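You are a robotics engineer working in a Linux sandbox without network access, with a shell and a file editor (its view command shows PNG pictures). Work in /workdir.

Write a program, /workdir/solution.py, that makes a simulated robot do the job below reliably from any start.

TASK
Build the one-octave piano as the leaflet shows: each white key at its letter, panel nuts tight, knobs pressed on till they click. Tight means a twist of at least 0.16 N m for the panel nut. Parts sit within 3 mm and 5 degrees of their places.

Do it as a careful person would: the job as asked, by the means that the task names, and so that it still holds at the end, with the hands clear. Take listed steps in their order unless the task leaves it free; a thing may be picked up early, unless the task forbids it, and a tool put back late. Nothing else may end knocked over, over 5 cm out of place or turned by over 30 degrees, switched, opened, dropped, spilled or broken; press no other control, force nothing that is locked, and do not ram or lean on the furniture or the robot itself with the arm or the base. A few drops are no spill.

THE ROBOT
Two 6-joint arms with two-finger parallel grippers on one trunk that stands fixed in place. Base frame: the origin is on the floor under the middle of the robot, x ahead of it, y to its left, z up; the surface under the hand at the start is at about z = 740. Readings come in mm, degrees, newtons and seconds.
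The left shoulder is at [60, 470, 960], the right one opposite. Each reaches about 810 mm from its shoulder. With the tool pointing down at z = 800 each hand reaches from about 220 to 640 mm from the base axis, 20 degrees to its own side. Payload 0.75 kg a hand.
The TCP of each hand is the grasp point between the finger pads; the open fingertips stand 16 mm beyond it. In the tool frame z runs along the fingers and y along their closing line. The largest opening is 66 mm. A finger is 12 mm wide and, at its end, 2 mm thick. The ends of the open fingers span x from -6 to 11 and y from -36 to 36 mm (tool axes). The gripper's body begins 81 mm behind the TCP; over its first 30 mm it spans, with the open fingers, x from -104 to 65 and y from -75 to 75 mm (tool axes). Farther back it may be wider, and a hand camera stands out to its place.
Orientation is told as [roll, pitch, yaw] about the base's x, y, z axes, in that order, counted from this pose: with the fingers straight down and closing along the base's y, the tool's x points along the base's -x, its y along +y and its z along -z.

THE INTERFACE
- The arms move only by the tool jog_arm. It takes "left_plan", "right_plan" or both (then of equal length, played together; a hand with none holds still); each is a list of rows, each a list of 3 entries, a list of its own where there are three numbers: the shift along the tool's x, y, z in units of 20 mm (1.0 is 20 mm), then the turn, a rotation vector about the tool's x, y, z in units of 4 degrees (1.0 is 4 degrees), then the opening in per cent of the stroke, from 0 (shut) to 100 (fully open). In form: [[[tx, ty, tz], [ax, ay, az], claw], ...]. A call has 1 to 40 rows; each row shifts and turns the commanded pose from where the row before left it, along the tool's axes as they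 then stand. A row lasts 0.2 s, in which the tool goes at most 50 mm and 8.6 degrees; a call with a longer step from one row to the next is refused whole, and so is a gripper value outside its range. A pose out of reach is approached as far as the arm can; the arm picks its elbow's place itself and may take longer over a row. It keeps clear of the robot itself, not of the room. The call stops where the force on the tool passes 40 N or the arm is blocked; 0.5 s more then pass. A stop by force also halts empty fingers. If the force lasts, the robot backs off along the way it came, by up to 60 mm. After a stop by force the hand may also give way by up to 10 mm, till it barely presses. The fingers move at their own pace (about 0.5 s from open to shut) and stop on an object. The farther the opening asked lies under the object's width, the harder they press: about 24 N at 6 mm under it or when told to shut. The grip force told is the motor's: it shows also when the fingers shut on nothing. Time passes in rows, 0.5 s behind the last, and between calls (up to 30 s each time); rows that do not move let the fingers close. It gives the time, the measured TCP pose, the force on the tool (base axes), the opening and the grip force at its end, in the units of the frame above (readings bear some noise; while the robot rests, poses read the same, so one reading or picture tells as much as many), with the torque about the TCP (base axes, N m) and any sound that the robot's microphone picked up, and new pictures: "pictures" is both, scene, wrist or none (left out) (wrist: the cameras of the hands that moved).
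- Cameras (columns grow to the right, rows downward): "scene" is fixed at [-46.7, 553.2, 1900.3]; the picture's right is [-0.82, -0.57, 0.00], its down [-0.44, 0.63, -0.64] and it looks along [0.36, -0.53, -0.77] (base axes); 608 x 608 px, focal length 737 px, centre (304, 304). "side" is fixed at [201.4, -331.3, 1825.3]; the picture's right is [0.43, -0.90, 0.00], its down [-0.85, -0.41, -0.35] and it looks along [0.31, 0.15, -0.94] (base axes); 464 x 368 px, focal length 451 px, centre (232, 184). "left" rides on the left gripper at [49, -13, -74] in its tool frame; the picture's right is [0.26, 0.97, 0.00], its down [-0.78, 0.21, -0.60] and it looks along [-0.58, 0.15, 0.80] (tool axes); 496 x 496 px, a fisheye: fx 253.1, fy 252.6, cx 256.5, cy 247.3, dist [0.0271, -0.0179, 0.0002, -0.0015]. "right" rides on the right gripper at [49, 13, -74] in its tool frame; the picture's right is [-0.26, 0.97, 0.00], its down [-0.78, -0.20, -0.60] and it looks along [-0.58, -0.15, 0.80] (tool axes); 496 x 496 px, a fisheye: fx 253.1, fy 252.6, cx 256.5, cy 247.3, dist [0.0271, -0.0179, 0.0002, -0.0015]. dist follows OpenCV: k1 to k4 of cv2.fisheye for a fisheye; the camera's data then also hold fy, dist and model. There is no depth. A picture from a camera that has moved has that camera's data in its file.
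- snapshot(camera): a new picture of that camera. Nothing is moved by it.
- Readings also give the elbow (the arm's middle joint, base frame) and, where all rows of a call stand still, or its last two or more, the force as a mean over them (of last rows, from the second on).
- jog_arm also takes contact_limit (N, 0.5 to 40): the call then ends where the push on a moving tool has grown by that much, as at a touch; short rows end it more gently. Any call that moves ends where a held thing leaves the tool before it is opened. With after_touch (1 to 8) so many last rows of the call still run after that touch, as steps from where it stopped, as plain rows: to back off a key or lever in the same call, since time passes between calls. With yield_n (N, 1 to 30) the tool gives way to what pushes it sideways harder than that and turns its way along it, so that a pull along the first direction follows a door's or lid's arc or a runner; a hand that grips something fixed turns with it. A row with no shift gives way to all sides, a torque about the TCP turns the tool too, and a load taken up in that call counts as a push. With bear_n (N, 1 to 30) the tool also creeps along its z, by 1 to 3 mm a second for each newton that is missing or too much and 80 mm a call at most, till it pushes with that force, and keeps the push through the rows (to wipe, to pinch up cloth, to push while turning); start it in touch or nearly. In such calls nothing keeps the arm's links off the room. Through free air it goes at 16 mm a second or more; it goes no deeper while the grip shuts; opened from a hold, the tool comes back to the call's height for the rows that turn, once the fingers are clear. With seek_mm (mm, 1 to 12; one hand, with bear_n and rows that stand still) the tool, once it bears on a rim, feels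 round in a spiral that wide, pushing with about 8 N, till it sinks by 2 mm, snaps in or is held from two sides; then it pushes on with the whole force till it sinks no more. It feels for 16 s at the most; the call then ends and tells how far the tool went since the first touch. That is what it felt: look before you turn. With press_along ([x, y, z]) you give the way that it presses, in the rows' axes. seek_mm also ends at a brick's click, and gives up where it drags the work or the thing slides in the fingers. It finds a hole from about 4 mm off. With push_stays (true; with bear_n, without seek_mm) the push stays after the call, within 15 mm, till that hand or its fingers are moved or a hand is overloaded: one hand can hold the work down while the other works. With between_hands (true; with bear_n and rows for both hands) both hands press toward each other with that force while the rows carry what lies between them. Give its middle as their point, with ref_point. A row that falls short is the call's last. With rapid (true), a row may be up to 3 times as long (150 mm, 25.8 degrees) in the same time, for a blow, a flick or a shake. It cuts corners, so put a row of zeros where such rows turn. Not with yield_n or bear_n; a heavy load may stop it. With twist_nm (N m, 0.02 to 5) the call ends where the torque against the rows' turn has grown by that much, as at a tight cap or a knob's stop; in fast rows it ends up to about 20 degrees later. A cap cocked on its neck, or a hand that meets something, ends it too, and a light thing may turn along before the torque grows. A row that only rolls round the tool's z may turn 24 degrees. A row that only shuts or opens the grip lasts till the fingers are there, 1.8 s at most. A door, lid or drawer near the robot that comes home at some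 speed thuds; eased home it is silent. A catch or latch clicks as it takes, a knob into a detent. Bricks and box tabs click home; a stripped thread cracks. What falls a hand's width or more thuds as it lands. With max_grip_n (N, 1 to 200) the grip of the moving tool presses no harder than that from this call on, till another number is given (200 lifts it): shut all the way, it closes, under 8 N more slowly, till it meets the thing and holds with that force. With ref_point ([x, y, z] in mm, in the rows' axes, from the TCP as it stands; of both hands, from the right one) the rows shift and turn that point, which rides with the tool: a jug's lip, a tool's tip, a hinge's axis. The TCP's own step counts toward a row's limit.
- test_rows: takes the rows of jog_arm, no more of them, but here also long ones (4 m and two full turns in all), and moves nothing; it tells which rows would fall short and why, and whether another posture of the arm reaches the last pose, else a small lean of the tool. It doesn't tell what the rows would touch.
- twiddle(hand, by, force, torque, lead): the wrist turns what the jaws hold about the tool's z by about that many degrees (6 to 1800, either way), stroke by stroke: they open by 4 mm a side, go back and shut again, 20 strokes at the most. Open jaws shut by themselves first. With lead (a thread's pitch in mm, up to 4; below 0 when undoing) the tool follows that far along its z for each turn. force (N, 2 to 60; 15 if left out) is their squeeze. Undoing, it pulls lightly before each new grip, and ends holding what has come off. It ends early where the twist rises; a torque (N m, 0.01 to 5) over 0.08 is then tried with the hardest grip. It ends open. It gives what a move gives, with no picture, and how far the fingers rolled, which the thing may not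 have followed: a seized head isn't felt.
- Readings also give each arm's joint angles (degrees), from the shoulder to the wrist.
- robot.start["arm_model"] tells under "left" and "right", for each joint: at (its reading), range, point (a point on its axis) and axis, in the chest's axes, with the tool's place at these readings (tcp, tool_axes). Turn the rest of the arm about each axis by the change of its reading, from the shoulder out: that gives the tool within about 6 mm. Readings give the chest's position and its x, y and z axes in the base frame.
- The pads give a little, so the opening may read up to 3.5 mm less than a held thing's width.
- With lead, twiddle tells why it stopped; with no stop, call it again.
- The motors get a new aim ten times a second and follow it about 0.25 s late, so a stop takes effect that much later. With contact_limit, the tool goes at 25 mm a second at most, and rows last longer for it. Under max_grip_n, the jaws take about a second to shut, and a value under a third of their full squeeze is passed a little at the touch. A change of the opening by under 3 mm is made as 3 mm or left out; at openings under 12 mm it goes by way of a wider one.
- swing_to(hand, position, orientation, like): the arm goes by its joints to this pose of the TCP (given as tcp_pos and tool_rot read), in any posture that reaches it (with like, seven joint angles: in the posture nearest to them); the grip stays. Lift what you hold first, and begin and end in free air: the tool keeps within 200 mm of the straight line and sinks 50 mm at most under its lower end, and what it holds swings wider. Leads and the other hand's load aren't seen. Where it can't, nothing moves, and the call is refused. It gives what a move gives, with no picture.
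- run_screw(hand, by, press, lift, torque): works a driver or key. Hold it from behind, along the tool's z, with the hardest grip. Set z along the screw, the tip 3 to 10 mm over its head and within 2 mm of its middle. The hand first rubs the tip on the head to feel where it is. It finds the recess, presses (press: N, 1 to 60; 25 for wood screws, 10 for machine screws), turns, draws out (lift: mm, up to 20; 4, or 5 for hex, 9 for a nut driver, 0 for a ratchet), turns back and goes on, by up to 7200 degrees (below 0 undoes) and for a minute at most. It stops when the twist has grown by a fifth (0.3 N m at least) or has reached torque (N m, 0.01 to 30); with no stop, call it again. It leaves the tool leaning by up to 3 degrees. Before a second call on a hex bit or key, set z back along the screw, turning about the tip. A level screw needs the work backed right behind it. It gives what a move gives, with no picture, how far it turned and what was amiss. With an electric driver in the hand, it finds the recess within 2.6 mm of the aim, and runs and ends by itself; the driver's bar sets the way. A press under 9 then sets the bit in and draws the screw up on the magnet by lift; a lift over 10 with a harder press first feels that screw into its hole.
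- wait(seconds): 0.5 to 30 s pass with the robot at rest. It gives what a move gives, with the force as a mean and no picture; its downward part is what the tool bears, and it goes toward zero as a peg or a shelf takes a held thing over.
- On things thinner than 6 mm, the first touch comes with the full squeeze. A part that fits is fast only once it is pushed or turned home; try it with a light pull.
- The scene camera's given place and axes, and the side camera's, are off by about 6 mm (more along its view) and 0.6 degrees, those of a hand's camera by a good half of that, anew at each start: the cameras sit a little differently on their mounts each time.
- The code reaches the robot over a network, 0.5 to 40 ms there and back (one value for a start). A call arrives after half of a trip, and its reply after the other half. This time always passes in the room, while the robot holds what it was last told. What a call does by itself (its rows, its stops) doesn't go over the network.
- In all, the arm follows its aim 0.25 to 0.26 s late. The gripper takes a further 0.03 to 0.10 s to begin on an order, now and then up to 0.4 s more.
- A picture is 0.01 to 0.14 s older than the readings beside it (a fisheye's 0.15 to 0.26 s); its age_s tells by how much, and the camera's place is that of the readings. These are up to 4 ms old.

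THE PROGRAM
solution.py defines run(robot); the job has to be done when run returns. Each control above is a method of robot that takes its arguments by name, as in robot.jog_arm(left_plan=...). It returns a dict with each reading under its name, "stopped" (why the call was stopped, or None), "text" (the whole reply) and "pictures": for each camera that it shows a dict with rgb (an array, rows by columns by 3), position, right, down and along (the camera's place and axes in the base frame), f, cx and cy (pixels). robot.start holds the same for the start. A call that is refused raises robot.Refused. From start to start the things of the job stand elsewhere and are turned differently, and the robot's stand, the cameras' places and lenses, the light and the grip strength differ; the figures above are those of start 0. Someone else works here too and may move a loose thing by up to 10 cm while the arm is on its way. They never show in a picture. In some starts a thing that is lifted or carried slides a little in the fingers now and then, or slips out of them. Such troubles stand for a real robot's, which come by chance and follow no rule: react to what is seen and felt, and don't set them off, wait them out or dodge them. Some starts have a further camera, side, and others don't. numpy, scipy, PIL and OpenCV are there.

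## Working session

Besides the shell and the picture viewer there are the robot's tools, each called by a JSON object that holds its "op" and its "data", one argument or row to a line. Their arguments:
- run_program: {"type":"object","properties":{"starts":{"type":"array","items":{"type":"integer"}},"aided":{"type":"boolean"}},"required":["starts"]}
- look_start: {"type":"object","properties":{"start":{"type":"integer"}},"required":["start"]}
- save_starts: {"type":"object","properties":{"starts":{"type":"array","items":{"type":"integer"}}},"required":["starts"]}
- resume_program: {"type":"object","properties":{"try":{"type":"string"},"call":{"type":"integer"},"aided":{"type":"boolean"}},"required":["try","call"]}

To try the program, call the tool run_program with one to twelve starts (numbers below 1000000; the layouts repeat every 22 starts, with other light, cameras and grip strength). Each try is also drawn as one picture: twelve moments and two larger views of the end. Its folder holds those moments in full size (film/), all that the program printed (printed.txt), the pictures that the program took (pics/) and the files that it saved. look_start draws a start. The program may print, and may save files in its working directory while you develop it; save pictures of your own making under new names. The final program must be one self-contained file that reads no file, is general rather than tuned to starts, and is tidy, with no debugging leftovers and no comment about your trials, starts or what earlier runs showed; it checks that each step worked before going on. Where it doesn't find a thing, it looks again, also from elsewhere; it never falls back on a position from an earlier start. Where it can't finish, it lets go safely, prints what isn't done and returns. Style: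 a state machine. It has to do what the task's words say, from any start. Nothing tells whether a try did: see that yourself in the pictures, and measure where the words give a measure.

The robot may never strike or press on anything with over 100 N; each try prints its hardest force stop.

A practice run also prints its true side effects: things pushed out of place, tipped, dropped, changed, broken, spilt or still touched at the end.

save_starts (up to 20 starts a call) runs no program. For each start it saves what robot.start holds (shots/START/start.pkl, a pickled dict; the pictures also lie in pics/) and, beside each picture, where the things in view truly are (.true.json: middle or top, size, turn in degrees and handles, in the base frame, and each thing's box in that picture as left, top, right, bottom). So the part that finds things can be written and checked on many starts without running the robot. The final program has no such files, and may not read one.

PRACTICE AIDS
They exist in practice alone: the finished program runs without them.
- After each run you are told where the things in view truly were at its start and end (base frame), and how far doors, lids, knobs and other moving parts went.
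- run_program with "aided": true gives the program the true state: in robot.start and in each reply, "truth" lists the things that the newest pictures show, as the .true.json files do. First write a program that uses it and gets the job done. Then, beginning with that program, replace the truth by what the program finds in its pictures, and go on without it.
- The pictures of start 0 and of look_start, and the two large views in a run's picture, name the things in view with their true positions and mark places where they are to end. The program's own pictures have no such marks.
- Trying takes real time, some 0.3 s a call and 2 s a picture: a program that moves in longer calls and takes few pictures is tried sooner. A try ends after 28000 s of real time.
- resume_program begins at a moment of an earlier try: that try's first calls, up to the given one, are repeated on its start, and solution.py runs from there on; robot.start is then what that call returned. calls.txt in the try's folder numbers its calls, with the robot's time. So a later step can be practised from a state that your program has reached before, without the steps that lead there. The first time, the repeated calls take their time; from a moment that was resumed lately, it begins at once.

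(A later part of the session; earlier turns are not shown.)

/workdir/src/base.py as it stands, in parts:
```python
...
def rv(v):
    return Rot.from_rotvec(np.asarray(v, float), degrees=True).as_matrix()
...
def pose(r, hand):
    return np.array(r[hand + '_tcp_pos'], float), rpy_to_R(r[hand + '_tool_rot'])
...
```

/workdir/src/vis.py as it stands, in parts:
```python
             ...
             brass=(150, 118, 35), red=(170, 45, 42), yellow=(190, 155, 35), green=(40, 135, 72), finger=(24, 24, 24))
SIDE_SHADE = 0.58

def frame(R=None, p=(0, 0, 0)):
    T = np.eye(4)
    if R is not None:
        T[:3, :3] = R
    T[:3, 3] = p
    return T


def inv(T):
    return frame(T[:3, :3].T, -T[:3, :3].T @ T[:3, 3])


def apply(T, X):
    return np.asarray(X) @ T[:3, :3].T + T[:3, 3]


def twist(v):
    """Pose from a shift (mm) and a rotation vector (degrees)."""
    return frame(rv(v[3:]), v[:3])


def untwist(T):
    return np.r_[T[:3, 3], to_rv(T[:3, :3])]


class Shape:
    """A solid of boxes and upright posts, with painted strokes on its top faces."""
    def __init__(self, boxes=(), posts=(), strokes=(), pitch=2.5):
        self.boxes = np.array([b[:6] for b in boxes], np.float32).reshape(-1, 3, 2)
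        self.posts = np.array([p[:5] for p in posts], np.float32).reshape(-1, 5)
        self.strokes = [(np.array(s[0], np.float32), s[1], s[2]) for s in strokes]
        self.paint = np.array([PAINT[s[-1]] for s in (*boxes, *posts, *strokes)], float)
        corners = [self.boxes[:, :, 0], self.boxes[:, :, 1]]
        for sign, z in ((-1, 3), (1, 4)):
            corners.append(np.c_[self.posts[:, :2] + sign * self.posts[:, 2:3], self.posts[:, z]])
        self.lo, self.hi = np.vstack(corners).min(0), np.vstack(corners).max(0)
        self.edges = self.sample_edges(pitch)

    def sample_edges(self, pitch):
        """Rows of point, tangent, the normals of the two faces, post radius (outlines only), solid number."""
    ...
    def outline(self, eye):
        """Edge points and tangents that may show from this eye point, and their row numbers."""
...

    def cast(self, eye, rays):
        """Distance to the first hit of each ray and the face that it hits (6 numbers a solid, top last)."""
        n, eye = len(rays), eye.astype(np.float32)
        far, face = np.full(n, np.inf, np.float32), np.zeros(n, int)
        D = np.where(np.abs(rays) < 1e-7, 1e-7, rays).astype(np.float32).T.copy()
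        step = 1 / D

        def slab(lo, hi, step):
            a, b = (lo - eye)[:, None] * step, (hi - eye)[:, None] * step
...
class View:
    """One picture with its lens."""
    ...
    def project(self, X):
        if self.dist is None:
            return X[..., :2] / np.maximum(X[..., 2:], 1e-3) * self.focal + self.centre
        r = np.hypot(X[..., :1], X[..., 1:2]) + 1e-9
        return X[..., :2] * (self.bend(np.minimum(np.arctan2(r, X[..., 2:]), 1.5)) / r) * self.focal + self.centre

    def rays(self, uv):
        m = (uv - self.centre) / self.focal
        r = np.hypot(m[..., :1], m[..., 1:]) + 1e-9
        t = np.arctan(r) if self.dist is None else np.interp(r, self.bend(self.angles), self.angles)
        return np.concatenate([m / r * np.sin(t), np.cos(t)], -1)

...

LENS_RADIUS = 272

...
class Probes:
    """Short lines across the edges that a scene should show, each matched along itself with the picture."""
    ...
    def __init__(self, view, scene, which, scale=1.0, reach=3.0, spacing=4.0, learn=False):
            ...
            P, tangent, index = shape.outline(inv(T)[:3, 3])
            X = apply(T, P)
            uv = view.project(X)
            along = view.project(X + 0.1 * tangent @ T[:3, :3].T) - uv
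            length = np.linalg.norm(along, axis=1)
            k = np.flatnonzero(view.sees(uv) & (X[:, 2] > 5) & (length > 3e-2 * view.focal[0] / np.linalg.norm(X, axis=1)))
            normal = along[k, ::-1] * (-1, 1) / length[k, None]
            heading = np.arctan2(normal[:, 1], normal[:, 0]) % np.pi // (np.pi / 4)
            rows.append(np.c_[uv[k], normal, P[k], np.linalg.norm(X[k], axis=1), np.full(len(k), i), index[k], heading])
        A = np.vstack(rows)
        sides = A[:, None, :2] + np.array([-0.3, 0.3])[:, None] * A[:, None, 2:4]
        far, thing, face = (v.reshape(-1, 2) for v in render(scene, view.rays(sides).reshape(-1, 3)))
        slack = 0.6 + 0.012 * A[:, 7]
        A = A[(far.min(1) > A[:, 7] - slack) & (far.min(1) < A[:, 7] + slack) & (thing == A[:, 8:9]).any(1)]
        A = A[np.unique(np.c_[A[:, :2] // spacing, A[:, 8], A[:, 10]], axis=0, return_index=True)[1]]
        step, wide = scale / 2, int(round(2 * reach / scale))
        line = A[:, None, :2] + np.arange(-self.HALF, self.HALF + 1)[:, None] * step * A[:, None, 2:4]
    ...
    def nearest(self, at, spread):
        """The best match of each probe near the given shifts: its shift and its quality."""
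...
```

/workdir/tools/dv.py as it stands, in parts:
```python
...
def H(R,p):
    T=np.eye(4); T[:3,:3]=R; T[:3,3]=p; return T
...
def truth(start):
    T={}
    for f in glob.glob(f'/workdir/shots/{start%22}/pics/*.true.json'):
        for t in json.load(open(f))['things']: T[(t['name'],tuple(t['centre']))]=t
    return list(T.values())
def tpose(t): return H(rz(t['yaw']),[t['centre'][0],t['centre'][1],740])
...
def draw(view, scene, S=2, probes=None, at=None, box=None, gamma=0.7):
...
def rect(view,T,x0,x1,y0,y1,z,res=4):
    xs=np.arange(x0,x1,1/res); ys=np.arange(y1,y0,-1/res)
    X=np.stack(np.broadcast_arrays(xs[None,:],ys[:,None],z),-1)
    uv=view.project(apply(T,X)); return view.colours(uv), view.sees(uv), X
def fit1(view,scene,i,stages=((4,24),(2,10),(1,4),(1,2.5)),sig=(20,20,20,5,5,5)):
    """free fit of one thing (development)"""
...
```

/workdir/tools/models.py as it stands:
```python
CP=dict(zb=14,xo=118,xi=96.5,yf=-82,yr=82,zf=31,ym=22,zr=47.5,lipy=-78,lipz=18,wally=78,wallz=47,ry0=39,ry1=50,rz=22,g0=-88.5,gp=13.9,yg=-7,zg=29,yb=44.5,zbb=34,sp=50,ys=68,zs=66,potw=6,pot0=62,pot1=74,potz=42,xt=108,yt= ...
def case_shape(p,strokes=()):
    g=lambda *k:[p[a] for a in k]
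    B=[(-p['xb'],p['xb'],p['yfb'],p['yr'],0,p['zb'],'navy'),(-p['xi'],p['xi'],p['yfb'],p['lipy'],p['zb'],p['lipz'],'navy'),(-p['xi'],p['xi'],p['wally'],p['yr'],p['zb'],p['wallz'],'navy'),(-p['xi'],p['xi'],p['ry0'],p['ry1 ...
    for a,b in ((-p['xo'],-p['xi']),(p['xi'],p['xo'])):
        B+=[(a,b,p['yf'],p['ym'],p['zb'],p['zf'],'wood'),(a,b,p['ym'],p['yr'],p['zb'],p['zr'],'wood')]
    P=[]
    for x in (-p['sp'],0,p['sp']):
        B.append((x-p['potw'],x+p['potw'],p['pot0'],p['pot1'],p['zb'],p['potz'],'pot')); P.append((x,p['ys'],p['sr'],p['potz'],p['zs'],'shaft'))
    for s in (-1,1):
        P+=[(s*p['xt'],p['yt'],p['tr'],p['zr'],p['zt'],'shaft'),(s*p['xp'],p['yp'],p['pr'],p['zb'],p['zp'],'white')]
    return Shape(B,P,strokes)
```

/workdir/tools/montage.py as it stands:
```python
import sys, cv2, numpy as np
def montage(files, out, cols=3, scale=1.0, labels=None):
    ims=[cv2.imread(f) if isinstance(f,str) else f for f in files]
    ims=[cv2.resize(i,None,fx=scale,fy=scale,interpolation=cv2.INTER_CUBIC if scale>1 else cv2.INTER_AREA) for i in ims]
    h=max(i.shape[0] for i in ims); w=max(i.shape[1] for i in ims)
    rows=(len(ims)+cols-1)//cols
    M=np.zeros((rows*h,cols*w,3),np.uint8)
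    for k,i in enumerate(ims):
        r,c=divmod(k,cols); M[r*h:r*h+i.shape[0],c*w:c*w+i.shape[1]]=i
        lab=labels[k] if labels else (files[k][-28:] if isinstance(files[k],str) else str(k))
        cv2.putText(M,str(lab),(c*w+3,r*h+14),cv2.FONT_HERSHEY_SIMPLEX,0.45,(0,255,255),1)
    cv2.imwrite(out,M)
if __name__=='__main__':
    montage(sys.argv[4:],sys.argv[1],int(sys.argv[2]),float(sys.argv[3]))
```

```bash
cd /workdir; cat >> tools/dv.py <<'E'
MOUNT={'left':frame(rv([-31.171,-23.978,72.445]),[48.71,-12.79,-74.16]),'right':frame(rv([-25.697,-33.366,100.812]),[48.41,12.94,-73.95])}
FINGER_HULLS=[[(8.7,0,16),(8.7,1.8,16),(-1.3,0,16),(-1.3,1.8,16),(20.5,25.6,-41),(20.5,4,-41),(-26,5,-54),(-26,25,-54)],
  [(15.5+10.5*math.cos(a),y,-48.5-10.5*math.sin(a)) for a in np.arange(0,6.28,.5) for y in (5.5,26)],
  [(x,y,z) for x in (-24,20.5) for y in (5.5,25.6) for z in (-54,-74)]]
def hide(view,mount,gap,margin=3):
    m=np.zeros_like(view.free); Ti=inv(mount)
    for hull in FINGER_HULLS:
        P=np.array(hull,float)+(0,gap/2,0); u=np.linspace(0,.5,4)[:,None,None,None]
        P=(P*u+P[:,None]*(1-u)).reshape(-1,3)
        for side in (-1,1):
            cv2.fillConvexPoly(m,cv2.convexHull(np.round(view.project(apply(Ti,P*(1,side,1)))).astype(np.int32)),1)
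    r=view.rays(np.dstack(np.indices(m.shape)[::-1]).astype(float))
    m[r@mount[2,:3]<0.17]=1
    view.free[cv2.dilate(m,np.ones((2*margin+1,)*2,np.uint8))>0]=0
def load_run(d,hand='right',dm=np.zeros(6)):
    L=pickle.load(open(d+'/log.pkl','rb')); out=[]
    for tag,r,c in L:
        if hand+'_finger_gap' in r: last=r
        if hand in r['pictures'] and tag!='start':
            v=View(r['pictures'][hand]); v.r=last; v.cmd=c[hand]; v.mount=MOUNT[hand]@twist(dm); v.tool=H(*pose(last,hand)[::-1]); hide(v,v.mount,last[hand+'_finger_gap']); out.append(v)
    return out
E
cat > tools/t2.py <<'E'
exec(open('/workdir/tools/dv.py').read())
W,m,M0=pickle.load(open('tmp/finger.pkl','rb'))
V=load_run('runs/005_start9',dm=m[19])
ims=[]
for v in V:
    if abs(v.tool[1,3]+500)<10 and v.tool[2,3]>870:
        i=(255*(v.rgb[:,:,::-1]/255)**.55).astype(np.uint8); c,_=cv2.findContours(v.free,cv2.RETR_LIST,cv2.CHAIN_APPROX_NONE); i=i.copy(); cv2.drawContours(i,c,-1,(0,0,255),1); ims.append(i)
montage([ims[k] for k in (0,2,4)],'tmp/m.png',3)
E
python tools/t2.py
```

```text
(no output)
```

View /workdir/tmp/m.png

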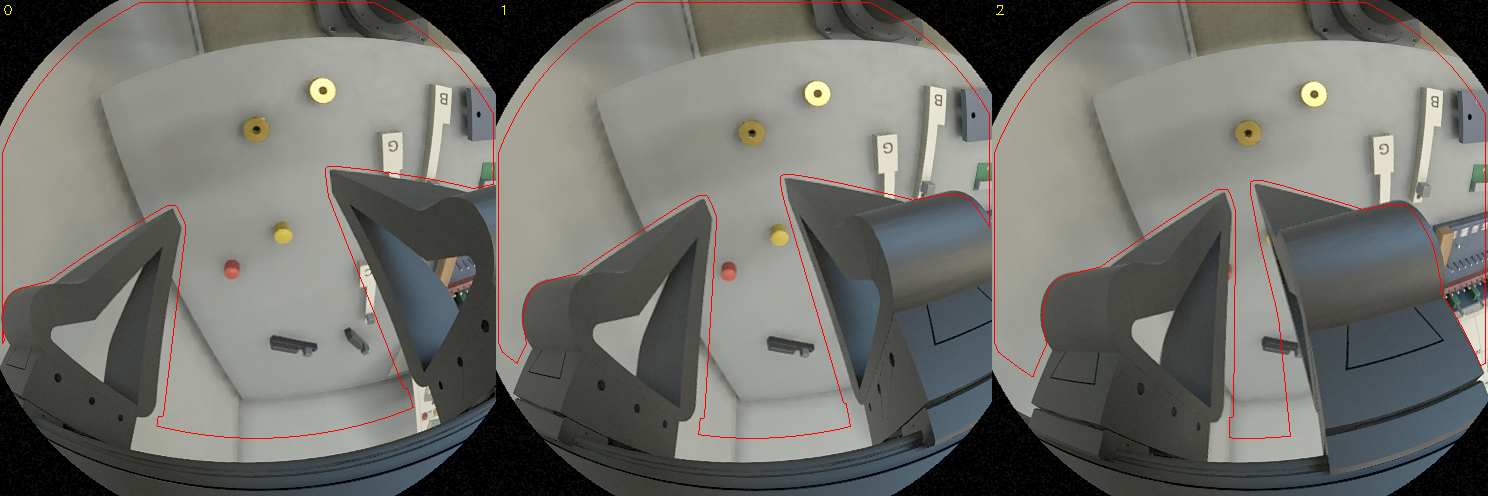

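```bash
cd /workdir; sed -i 's/(15.5+10.5\*math.cos(a),y,-48.5-10.5\*math.sin(a)) for a in np.arange(0,6.28,.5) for y in (5.5,26)/(16.5+11*math.cos(a),y,-48-11*math.sin(a)) for a in np.arange(0,6.28,.5) for y in (5.5,27)/' tools/dv.py; sed -i 's/LENS_RADIUS = 272/LENS_RADIUS = 282/' src/vis.py
cat > tools/c1.py <<'E'
exec(open('/workdir/tools/dv.py').read()); exec(open('/workdir/tools/models.py').read())
W,m,M0=pickle.load(open('tmp/finger.pkl','rb'))
sh=case_shape(CP); out={}
rng=np.random.default_rng(0)
for s in (9,2,4):
    V=load_run(f'runs/005_start{s}',dm=m[2*s+1]); Tc=tpose([t for t in truth(s) if t['name']=='piano case'][0]); corr=np.eye(4); res=[]
    for k,v in enumerate(V[:18]):
        T0=inv(v.tool@corr@v.mount)@Tc; best=None
        for tr in range(25):
            T1=T0 if tr==0 else inv(v.tool@corr@twist(rng.normal(size=6)*[8,8,8,2,2,2])@v.mount)@Tc
            T,sc,pr=fit1(v,[(sh,T1)],0,stages=((4,24),(3,14),(2,8),(1,4),(1,2.5)))
            if best is None or sc>best[0]: best=(sc,T,pr.strength.sum())
            if best[0]>0.3 and tr>=2: break
        e=untwist(inv(v.tool)@Tc@inv(best[1])@inv(v.mount)); print(s,k,tr,'%.2f %d'%(best[0],best[2]),e)
        if best[0]>.25: corr=twist(e)
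        res.append(best)
    out[s]=res
pickle.dump(out,open('tmp/casefit.pkl','wb'))
E
time python tools/c1.py
```

```text
9 0 2 0.66 597 [-0.06 -1.01 -4.54  0.23  0.02 -4.92]
9 1 2 0.53 684 [-0.04  1.01 -4.72  0.11  0.69 -4.96]
9 2 2 0.45 575 [-0.66  1.63 -4.3  -0.2   0.73 -4.97]
9 3 2 0.35 671 [-4.36 -6.54 -2.94  0.45  1.73 -4.47]
9 4 2 0.58 753 [-2.16  1.54 -7.39  0.26  0.4  -4.76]
9 5 2 0.59 666 [-1.88 -4.05 -4.92  0.2   0.8  -4.49]
9 6 2 0.42 506 [-1.62  0.02  7.54  0.24 -3.52 -5.6 ]
9 7 2 0.54 585 [ 0.79  5.03  0.06  1.82 -1.69 -4.27]
9 8 2 0.50 635 [ 1.17 -0.15 -3.14 -0.68 -0.26 -4.3 ]
9 9 2 0.50 608 [-3.05 -0.68 -2.11 -0.8  -0.6  -5.51]
9 10 2 0.55 565 [-1.1  -5.07 -5.56 -1.8   0.45 -5.49]
9 11 2 0.55 773 [ 1.21 -1.66 -5.23 -1.17 -0.29 -4.54]
9 12 2 0.57 731 [ 0.42  0.86 -3.78 -0.25 -0.49 -4.62]
9 13 2 0.62 345 [ 4.04 -1.08 -7.93 -1.07  0.01 -4.87]
9 14 2 0.62 689 [ 1.27 -0.49 -4.19 -0.28 -0.15 -5.75]
9 15 2 0.59 679 [-1.29 -0.03 -5.75  0.28  0.69 -5.15]
9 16 2 0.59 583 [-4.77 -0.51 -6.39  0.26  1.45 -5.67]
9 17 2 0.56 477 [ 0.   -0.72 -5.26 -0.66 -0.51 -5.62]
2 0 2 0.67 606 [ 3.94 -0.76 -5.87  1.78 -1.41 -2.99]
2 1 2 0.52 685 [ 1.48  7.13 -8.64  2.61  0.83 -3.42]
2 2 2 0.49 605 [ 0.8   9.18 -5.67  1.48  1.42 -3.64]
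2 3 5 0.41 719 [-6.07 -8.95 -3.07  1.64  2.1  -3.07]
2 4 2 0.48 725 [-4.91  5.11 -7.99  1.01  0.01 -3.86]
2 5 2 0.42 723 [-1.63 -8.11 -5.65  1.45  0.23 -2.82]
2 6 2 0.53 576 [-5.57  3.13  3.27  1.45 -1.2  -4.05]
2 7 2 0.54 583 [ 0.82  1.69 -1.76  2.72 -0.01 -2.88]
2 8 2 0.49 673 [ 1.45 -0.44 -3.21 -0.5   1.04 -2.11]
2 9 2 0.48 628 [-5.16 -1.13 -3.8  -1.23  0.97 -4.08]
2 10 2 0.58 531 [-0.59 -4.43 -4.77 -1.9   0.68 -5.06]
2 11 2 0.40 782 [ 4.03  0.17 -4.74 -1.78  0.85 -2.57]
2 12 2 0.50 737 [ 0.58  0.63 -4.01 -1.8  -0.14 -2.4 ]
2 13 2 0.63 337 [ 5.47 -1.56 -9.4  -2.56  0.3  -3.73]
2 14 2 0.62 670 [ 1.78  0.04 -4.83  0.15  1.14 -4.25]
2 15 2 0.62 694 [ 1.35 -0.77 -4.56  1.34 -1.32 -4.4 ]
2 16 2 0.60 618 [-5.52 -0.83 -8.38  1.05  0.32 -4.43]
2 17 2 0.38 424 [-1.82 -1.97 -7.57 -0.99 -0.87 -5.47]
4 0 2 0.66 601 [  8.86  -9.42 -10.16   3.76  -0.74  -3.65]
4 1 2 0.53 695 [ 3.11  3.12 -7.28  3.44  1.99 -4.01]
4 2 2 0.46 612 [ 3.54 10.4  -4.96  2.96  2.43 -4.55]
4 3 9 0.43 720 [ -4.95 -12.74  -0.22   3.3    2.95  -4.33]
4 4 2 0.34 618 [ -9.3  -13.55   9.37  -2.51   1.36  -5.59]
4 5 3 0.35 620 [ -6.97 -15.67  19.17  -6.38   1.12  -5.13]
4 6 3 0.41 411 [-10.42 -13.65  17.96   4.44  -5.53  -6.59]
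4 7 2 0.53 589 [-0.5   4.79 -1.42  3.05  2.06 -2.91]
4 8 2 0.47 653 [ 3.55 -0.26 -2.58 -0.94  3.   -2.25]
4 9 2 0.49 596 [-7.57  1.36 -4.23 -1.29  2.49 -4.85]
4 10 2 0.55 492 [-2.23 -4.18 -1.88 -2.54  1.64 -6.77]
4 11 2 0.42 750 [ 8.34  3.25 -4.16 -3.07  2.17 -3.12]
4 12 2 0.50 785 [ 3.59  2.62 -4.46 -3.61 -1.27 -4.06]
4 13 2 0.60 373 [ 11.72   1.67 -10.7   -3.83  -0.53  -4.82]
4 14 2 0.61 688 [ 4.93 -0.62 -3.58  0.25  3.17 -5.78]
4 15 2 0.60 694 [-0.03 -1.92 -5.11  4.31 -0.23 -5.59]
4 16 2 0.53 603 [-8.81 -4.12 -7.6   2.38 -0.82 -5.69]
4 17 2 0.37 440 [-2.84 -1.85 -8.95 -0.13 -2.25 -7.09]
real	0m31.858s
user	0m30.900s
sys	0m1.066s
```

```bash
cd /workdir; cat > tools/c2.py <<'E'
exec(open('/workdir/tools/dv.py').read()); exec(open('/workdir/tools/models.py').read())
W,m,M0=pickle.load(open('tmp/finger.pkl','rb')); out=pickle.load(open('tmp/casefit.pkl','rb'))
V=load_run('runs/005_start9',dm=m[19]); sh=case_shape(CP)
ims=[]
for k in (2,4,9,10,12,13):
    v=V[k]; ims.append(draw(v,[(sh,out[9][k][1])],S=2,box=(0,0,496,330),gamma=.6))
montage([ims[k] for k in (0,1,2,4)],'tmp/m.png',2)
E
python tools/c2.py
```

```text
(no output)
```

View /workdir/tmp/m.png

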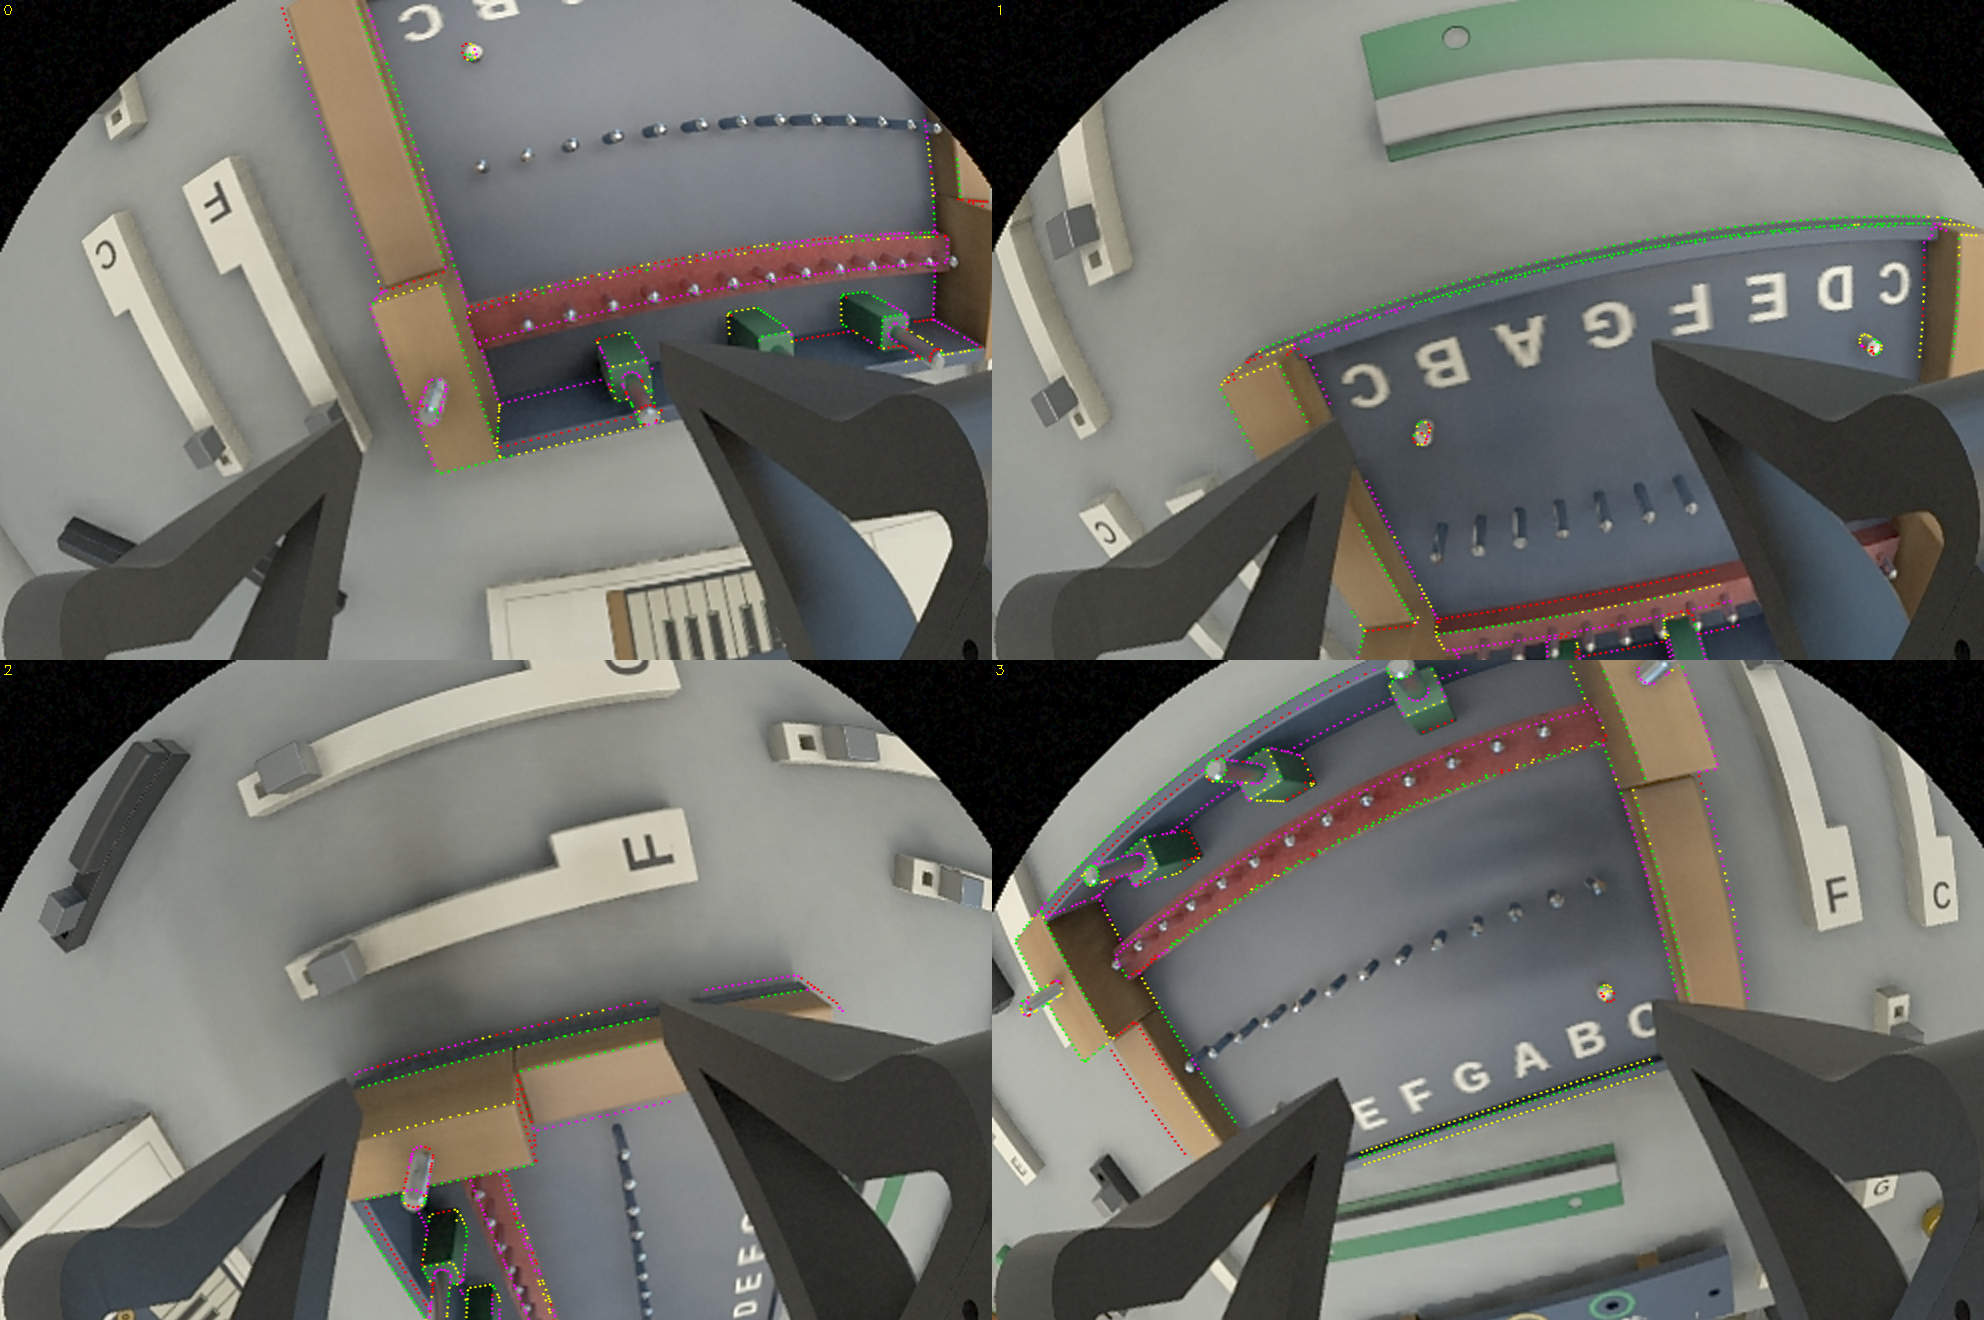

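```bash
cd /workdir; python - <<'E'
s=open('src/vis.py').read()
s=s.replace('''        self.edges = self.sample_edges(pitch)
''','''        self.edges = self.sample_edges(pitch)
        self.bevel = np.array([BEVEL.get(s[-1], 0) for s in (*boxes, *posts, *strokes)])[self.edges[:, 13].astype(int)]
''')
s=s.replace('''    def cast(self, eye, rays):''','''    def rounded(self, eye, P, rows):
        """Where edge points show when their edges are bevelled."""
        E = self.edges[rows]
        outward = (E[:, 6:9] + E[:, 9:12]) / math.sqrt(2)
        view = eye - P
        across = np.cross(view, E[:, 3:6])
        across *= np.sign((across * outward).sum(1, keepdims=True)) / (np.linalg.norm(across, axis=1, keepdims=True) + 1e-9)
        crease = ((view * E[:, 6:9]).sum(1) > 0) & ((view * E[:, 9:12]).sum(1) > 0)
        radius = self.bevel[rows] * (np.abs(E[:, 6:9] - E[:, 9:12]).sum(1) > 0.5) * (E[:, 8] + E[:, 11] > -0.5)
        return P + radius[:, None] * (np.where(crease[:, None], outward, across) - math.sqrt(2) * outward)

    def cast(self, eye, rays):''')
s=s.replace('''            rows.append(np.c_[uv[k], normal, P[k], np.linalg''','''            shown = shape.rounded(inv(T)[:3, 3], P[k], index[k])
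            rows.append(np.c_[uv[k], normal, shown, np.linalg''')
s=s.replace("SIDE_SHADE = 0.58","BEVEL = dict(wood=2.0)\nSIDE_SHADE = 0.58")
open('src/vis.py','w').write(s)
E
cat >> tools/dv.py <<'E'
def refine(obs, fn, p, free, rounds=((1.5,5),(1,3),(1,2.5),(1,2)), prior=3.0, planar=None, verbose=True):
    """obs: list of [view, T(object in camera), other scene]; refine params and poses"""
    p=dict(p); p0=dict(p); nf=len(free)
    for scale,reach in rounds:
        sh=fn(p); per=[]
        for k in free:
            for eps in (1e-3,-1e-3):
                s2=fn({**p,k:p[k]+eps})
                if len(s2.edges)==len(sh.edges): break
            per.append((s2,eps))
        sh=fn(p); D=[]
        for o in obs:
            v,T=o[:2]; pr=Probes(v,[(sh,T)]+list(o[2] if len(o)>2 else []),[0],scale,reach,3.0,learn=True); eye=inv(T)[:3,3]
            def pts(s):
                P,_,idx=s.outline(eye); full=np.zeros((len(s.edges),3))+np.nan; full[idx]=s.rounded(eye,P,idx); return full[pr.index]
            f=lambda T,P:((v.project(apply(T,P))-pr.uv)*pr.normal).sum(1)
            at=f(T,pr.points)
            J=np.nan_to_num(np.stack([(f(T,pts(s2))-at)/eps for s2,eps in per]+[(f(T@twist(e*.01),pr.points)-at)/.01 for e in np.eye(6)],1))
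            J[np.abs(J).max(1)>200]=0
            D.append((pr,at,J))
        x=np.zeros(nf+6*len(obs))
        for spread in np.geomspace(reach*.7,scale*.8,6):
            A=np.diag(np.r_[np.full(nf,1/prior**2),np.full(6*len(obs),1e-2)]); b=np.zeros(len(x)); b[:nf]=[(p0[k]-p[k])/prior**2 for k in free]; sc=[]
            for i,(pr,at,J) in enumerate(D):
                ix=np.r_[:nf,nf+6*i:nf+6*i+6]; cur=at+J@x[ix]; s,q=pr.nearest(cur,spread); r=s-cur
                w=q*pr.strength/(1+(r/(spread*.6))**2)**2
                A[np.ix_(ix,ix)]+=J.T@(J*w[:,None]); b[ix]+=J.T@(w*(s-at)); sc.append((q*pr.strength*(np.abs(r)<.5)).sum()/(pr.strength.sum()+1e-9))
            x=np.linalg.solve(A,b)
        for k,d in zip(free,x): p[k]=float(p[k]+d)
        for i,o in enumerate(obs): o[1]=o[1]@twist(x[nf+6*i:nf+6*i+6])
    sd=np.sqrt(np.diag(np.linalg.inv(A)))
    if verbose: print(' '.join('%s=%.2f(%.2f)'%(k,p[k],s) for k,s in zip(free,sd))); print('scores',np.round(sc,2))
    return p
def mosaic(obs,x0,x1,y0,y1,z,res=4,power=4):
    acc=0;ws=0
    for o in obs:
        c,ok,X=rect(o[0],o[1],x0,x1,y0,y1,z,res); e=inv(o[1])[:3,3]; d=np.linalg.norm(X-e,axis=2); w=ok*((e[2]-z)/d**2*100)**power+1e-9
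        acc=acc+c*w[...,None]; ws=ws+w
    return acc/ws[...,None]
def grid(im,x0,y1,res,step=10,gamma=.7):
    im=np.ascontiguousarray((255*np.clip(im[:,:,::-1]/255,0,1)**gamma).astype(np.uint8)); h,w=im.shape[:2]
    for x in np.arange(math.ceil(x0/step)*step,x0+w/res,step):
        u=int(round((x-x0)*res)); cv2.line(im,(u,0),(u,6),(0,255,255)); im[::4,min(u,w-1)]=(0,255,255); cv2.putText(im,'%d'%x,(u+1,16),0,.33,(0,255,255))
    for y in np.arange(math.floor(y1/step)*step,y1-h/res,-step):
        u=int(round((y1-y)*res)); im[min(u,h-1),::4]=(0,255,255); cv2.putText(im,'%d'%y,(0,u-2),0,.33,(0,255,255))
    return im
E
cat > tools/c3.py <<'E'
exec(open('/workdir/tools/dv.py').read()); exec(open('/workdir/tools/models.py').read())
W,m,M0=pickle.load(open('tmp/finger.pkl','rb')); out=pickle.load(open('tmp/casefit.pkl','rb'))
V=load_run('runs/005_start9',dm=m[19])
obs=[[V[k],out[9][k][1]] for k in range(18) if k!=3]
CP.update(ry1=55,bev=2.0)
def fn(p):
    BEVEL['wood']=p['bev']; return case_shape(p)
free='zb xi yf zf ym zr lipy lipz wally wallz ry0 ry1 rz sp ys potw pot0 pot1 potz xt yt xp yp zp sr tr pr bev'.split()
p=refine(obs,fn,CP,free,rounds=((2,7),(1.5,5),(1,3),(1,2.5),(1,2)))
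pickle.dump((p,[o[1] for o in obs]),open('tmp/c3.pkl','wb'))
cv2.imwrite('tmp/m.png',np.vstack([grid(mosaic(obs,a,a+104,-78,-38,p['zb'],12),a,-38,12,5) for a in (-100,-4)]))
E
time python tools/c3.py
```

```text
zb=11.72(0.13) xi=96.91(0.07) yf=-82.19(0.09) zf=27.74(0.15) ym=21.69(0.11) zr=47.11(0.15) lipy=-77.70(0.05) lipz=17.89(0.18) wally=76.03(0.06) wallz=46.70(0.14) ry0=37.87(0.07) ry1=52.85(0.08) rz=21.28(0.14) sp=50.16(0.05) ys=67.81(0.12) potw=6.36(0.04) pot0=61.52(0.09) pot1=74.27(0.13) potz=40.81(0.14) xt=107.68(0.20) yt=52.47(0.18) xp=70.15(0.09) yp=-44.35(0.09) zp=17.92(0.23) sr=2.89(0.05) tr=2.47(0.12) pr=2.36(0.05) bev=0.74(0.16)
scores [0.8  0.73 0.61 0.67 0.73 0.53 0.69 0.69 0.6  0.65 0.71 0.69 0.71 0.73 0.77 0.66 0.8 ]
real	0m10.492s
user	0m10.815s
sys	0m0.704s
```

View /workdir/tmp/m.png

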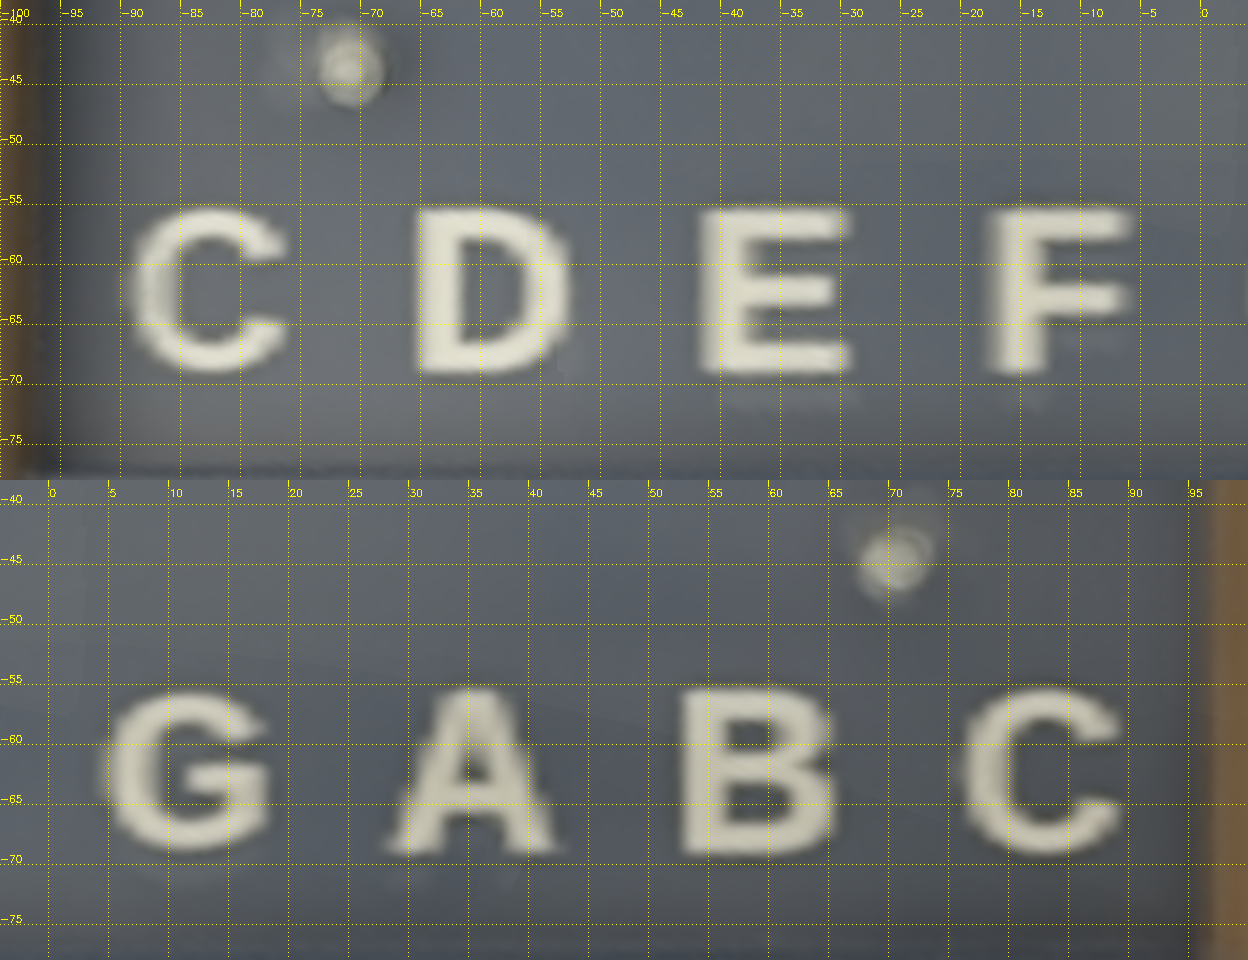

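```bash
cd /workdir; cat > tools/models.py <<'E'
def arc(x, y, a, b, start, stop, n=8):
    return [(x + a * math.cos(t), y + b * math.sin(t)) for t in np.radians(np.linspace(start, stop, n + 1))]
GLYPHS = dict(C=[arc(0.3, 0, 5.1, 5.7, 35, 325, 10)],
              D=[[(-4.6, 5.7), (-4.6, -5.7), *arc(-0.5, 0, 5.6, 5.7, -90, 90, 6), (-4.6, 5.7)]],
              E=[[(5, 5.7), (-4.6, 5.7), (-4.6, -5.7), (5, -5.7)], [(-4.6, 0), (3.7, 0)]],
              F=[[(4.6, 5.7), (-3.8, 5.7), (-3.8, -5.7)], [(-3.8, -0.7), (4.4, -0.7)]],
              G=[[*arc(0.3, 0, 5.3, 5.7, 38, 315, 10), (5.2, -3.6), (5.2, -0.6), (1, -0.6)]],
              A=[[(-5.2, -5.8), (-0.8, 5.7), (0.6, 5.7), (5, -5.8)], [(-3.6, -2.3), (3.4, -2.3)]],
              B=[[(-4.6, 5.7), (-4.6, -5.7), *arc(1.8, -2.7, 3.3, 3, -90, 90, 4), (-4.6, 0.3)], [*arc(1.5, 3, 3, 2.7, -90, 90, 4), (-4.6, 5.7)]])
def lines(paths, x=0.0, y=0.0, sx=1.0, sy=1.0):
    return [(x + sx * a[0], y + sy * a[1], x + sx * b[0], y + sy * b[1]) for path in paths for a, b in zip(path, path[1:])]
CP=dict(zb=11.7,xo=118,xi=96.9,yf=-82,yr=82,zf=27.7,ym=21.7,zr=47.1,lipy=-77.7,lipz=17.9,wally=76,wallz=46.7,ry0=37.9,ry1=52.9,rz=21.3,g0=-87.5,gp=13.75,yg=-7,zg=27,yb=44.5,zbb=33,sp=50.2,ys=67.8,zs=66,potw=6.4,pot0=61.5,pot1=74.3,potz=40.8,xt=107.7,yt=52.5,zt=66,xp=70.1,yp=-44.4,zp=18,sr=2.9,tr=2.5,pr=2.4,xb=118,bev=.8,ly=-62.1,lsx=1,lsy=1,gr=1.5,**{'l%d'%i:0. for i in range(8)})
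def case_shape(p,pins=False):
    BEVEL['wood']=p['bev']
    B=[(-p['xb'],p['xb'],p['yf'],p['yr'],0,p['zb'],'navy'),(-p['xi'],p['xi'],p['yf'],p['lipy'],p['zb'],p['lipz'],'navy'),(-p['xi'],p['xi'],p['wally'],p['yr'],p['zb'],p['wallz'],'navy'),(-p['xi'],p['xi'],p['ry0'],p['ry1'],p['zb'],p['rz'],'felt')]
    for a,b in ((-p['xo'],-p['xi']),(p['xi'],p['xo'])):
        B+=[(a,b,p['yf'],p['ym'],p['zb'],p['zf'],'wood'),(a,b,p['ym'],p['yr'],p['zb'],p['zr'],'wood')]
    P=[]
    for x in (-p['sp'],0,p['sp']):
        B.append((x-p['potw'],x+p['potw'],p['pot0'],p['pot1'],p['zb'],p['potz'],'pot')); P.append((x,p['ys'],p['sr'],p['potz'],p['zs'],'shaft'))
    for s in (-1,1):
        P+=[(s*p['xt'],p['yt'],p['tr'],p['zr'],p['zt'],'glint'),(s*p['xp'],p['yp'],p['pr'],p['zb'],p['zp'],'white')]
    if pins:
        for k in range(13):
            x=p['g0']+k*p['gp']; P+=[(x,p['yg'],p['gr'],p['zb'],p['zg']-1,'steel'),(x,p['yg'],1.2,p['zg'],p['zg'],'glint'),(x,p['yb'],1.2,p['zbb'],p['zbb'],'glint')]
    S=[(lines(GLYPHS[c],23.6*(i-3.5)+p['l%d'%i],p['ly'],p['lsx'],p['lsy']),2.8,p['zb'],'white') for i,c in enumerate('CDEFGABC')]
    return Shape(B,P,S)
E
cat > tools/c4.py <<'E'
exec(open('/workdir/tools/dv.py').read()); exec(open('/workdir/tools/models.py').read())
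W,m,M0=pickle.load(open('tmp/finger.pkl','rb')); _,Ts=pickle.load(open('tmp/c3.pkl','rb')); out=pickle.load(open('tmp/casefit.pkl','rb'))
V=load_run('runs/005_start9',dm=m[19])
obs=[[v,T] for v,T in zip([V[k] for k in range(18) if k!=3],Ts)]
for s in (2,4):
    V=load_run(f'runs/005_start{s}',dm=m[2*s+1]); obs+=[[V[k],out[s][k][1]] for k in range(18) if out[s][k][0]>.47]
free='zb xi zf ym zr lipy lipz wally wallz ry0 ry1 rz sp ys potw pot0 pot1 potz xt yt zt xp yp zp sr tr pr bev ly lsx lsy l0 l1 l2 l3 l4 l5 l6 l7'.split()
p=refine(obs,case_shape,CP,free,rounds=((2,7),(1.5,5),(1,3),(1,2.5),(1,2)))
p=refine(obs[:17],lambda p:case_shape(p,True),p,'g0 gp yg zg yb zbb gr'.split(),rounds=((1.5,4),(1,3),(1,2.5),(1,2)))
pickle.dump((p,[o[1] for o in obs]),open('tmp/c4.pkl','wb'))
sh=case_shape(p,True)
montage([draw(obs[k][0],[(sh,obs[k][1])],S=3,box=b,gamma=.6) for k,b in ((3,(200,140,450,330)),(8,(150,190,400,380)),(9,(150,190,400,380)),(11,(0,30,250,220)))],'tmp/m.png',2)
E
time python tools/c4.py
```

```text
zb=11.95(0.09) xi=96.95(0.04) zf=27.91(0.10) ym=21.78(0.07) zr=47.08(0.10) lipy=-77.79(0.03) lipz=18.14(0.12) wally=75.96(0.04) wallz=46.72(0.09) ry0=37.80(0.04) ry1=52.86(0.05) rz=21.46(0.10) sp=50.15(0.04) ys=67.80(0.07) potw=6.42(0.03) pot0=61.48(0.06) pot1=74.25(0.09) potz=40.94(0.10) xt=107.04(0.11) yt=52.21(0.10) zt=66.58(0.23) xp=70.12(0.06) yp=-44.33(0.05) zp=18.21(0.14) sr=2.92(0.03) tr=2.44(0.07) pr=2.40(0.03) bev=0.46(0.10) ly=-62.23(0.03) lsx=0.97(0.01) lsy=0.98(0.00) l0=-0.17(0.10) l1=-0.02(0.07) l2=0.20(0.11) l3=0.38(0.08) l4=-0.25(0.06) l5=0.12(0.06) l6=-0.14(0.06) l7=-0.03(0.08)
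scores [0.81 0.75 0.6  0.63 0.75 0.5  0.7  0.7  0.61 0.67 0.72 0.72 0.74 0.75 0.8  0.7  0.79 0.79 0.71 0.64 0.58 0.58 0.65 0.65 0.53 0.63 0.69 0.73 0.68 0.66 0.71 0.76 0.73 0.63 0.57 0.67 0.74 0.7  0.72
 0.67 0.67]
g0=-84.94(0.11) gp=13.58(0.01) yg=-6.30(0.04) zg=28.13(0.09) yb=44.50(3.00) zbb=33.00(3.00) gr=1.75(0.03)
scores [0.75 0.65 0.51 0.62 0.71 0.44 0.69 0.65 0.56 0.62 0.71 0.65 0.63 0.69 0.77 0.66 0.73]
real	0m28.373s
user	0m28.107s
sys	0m1.311s
```

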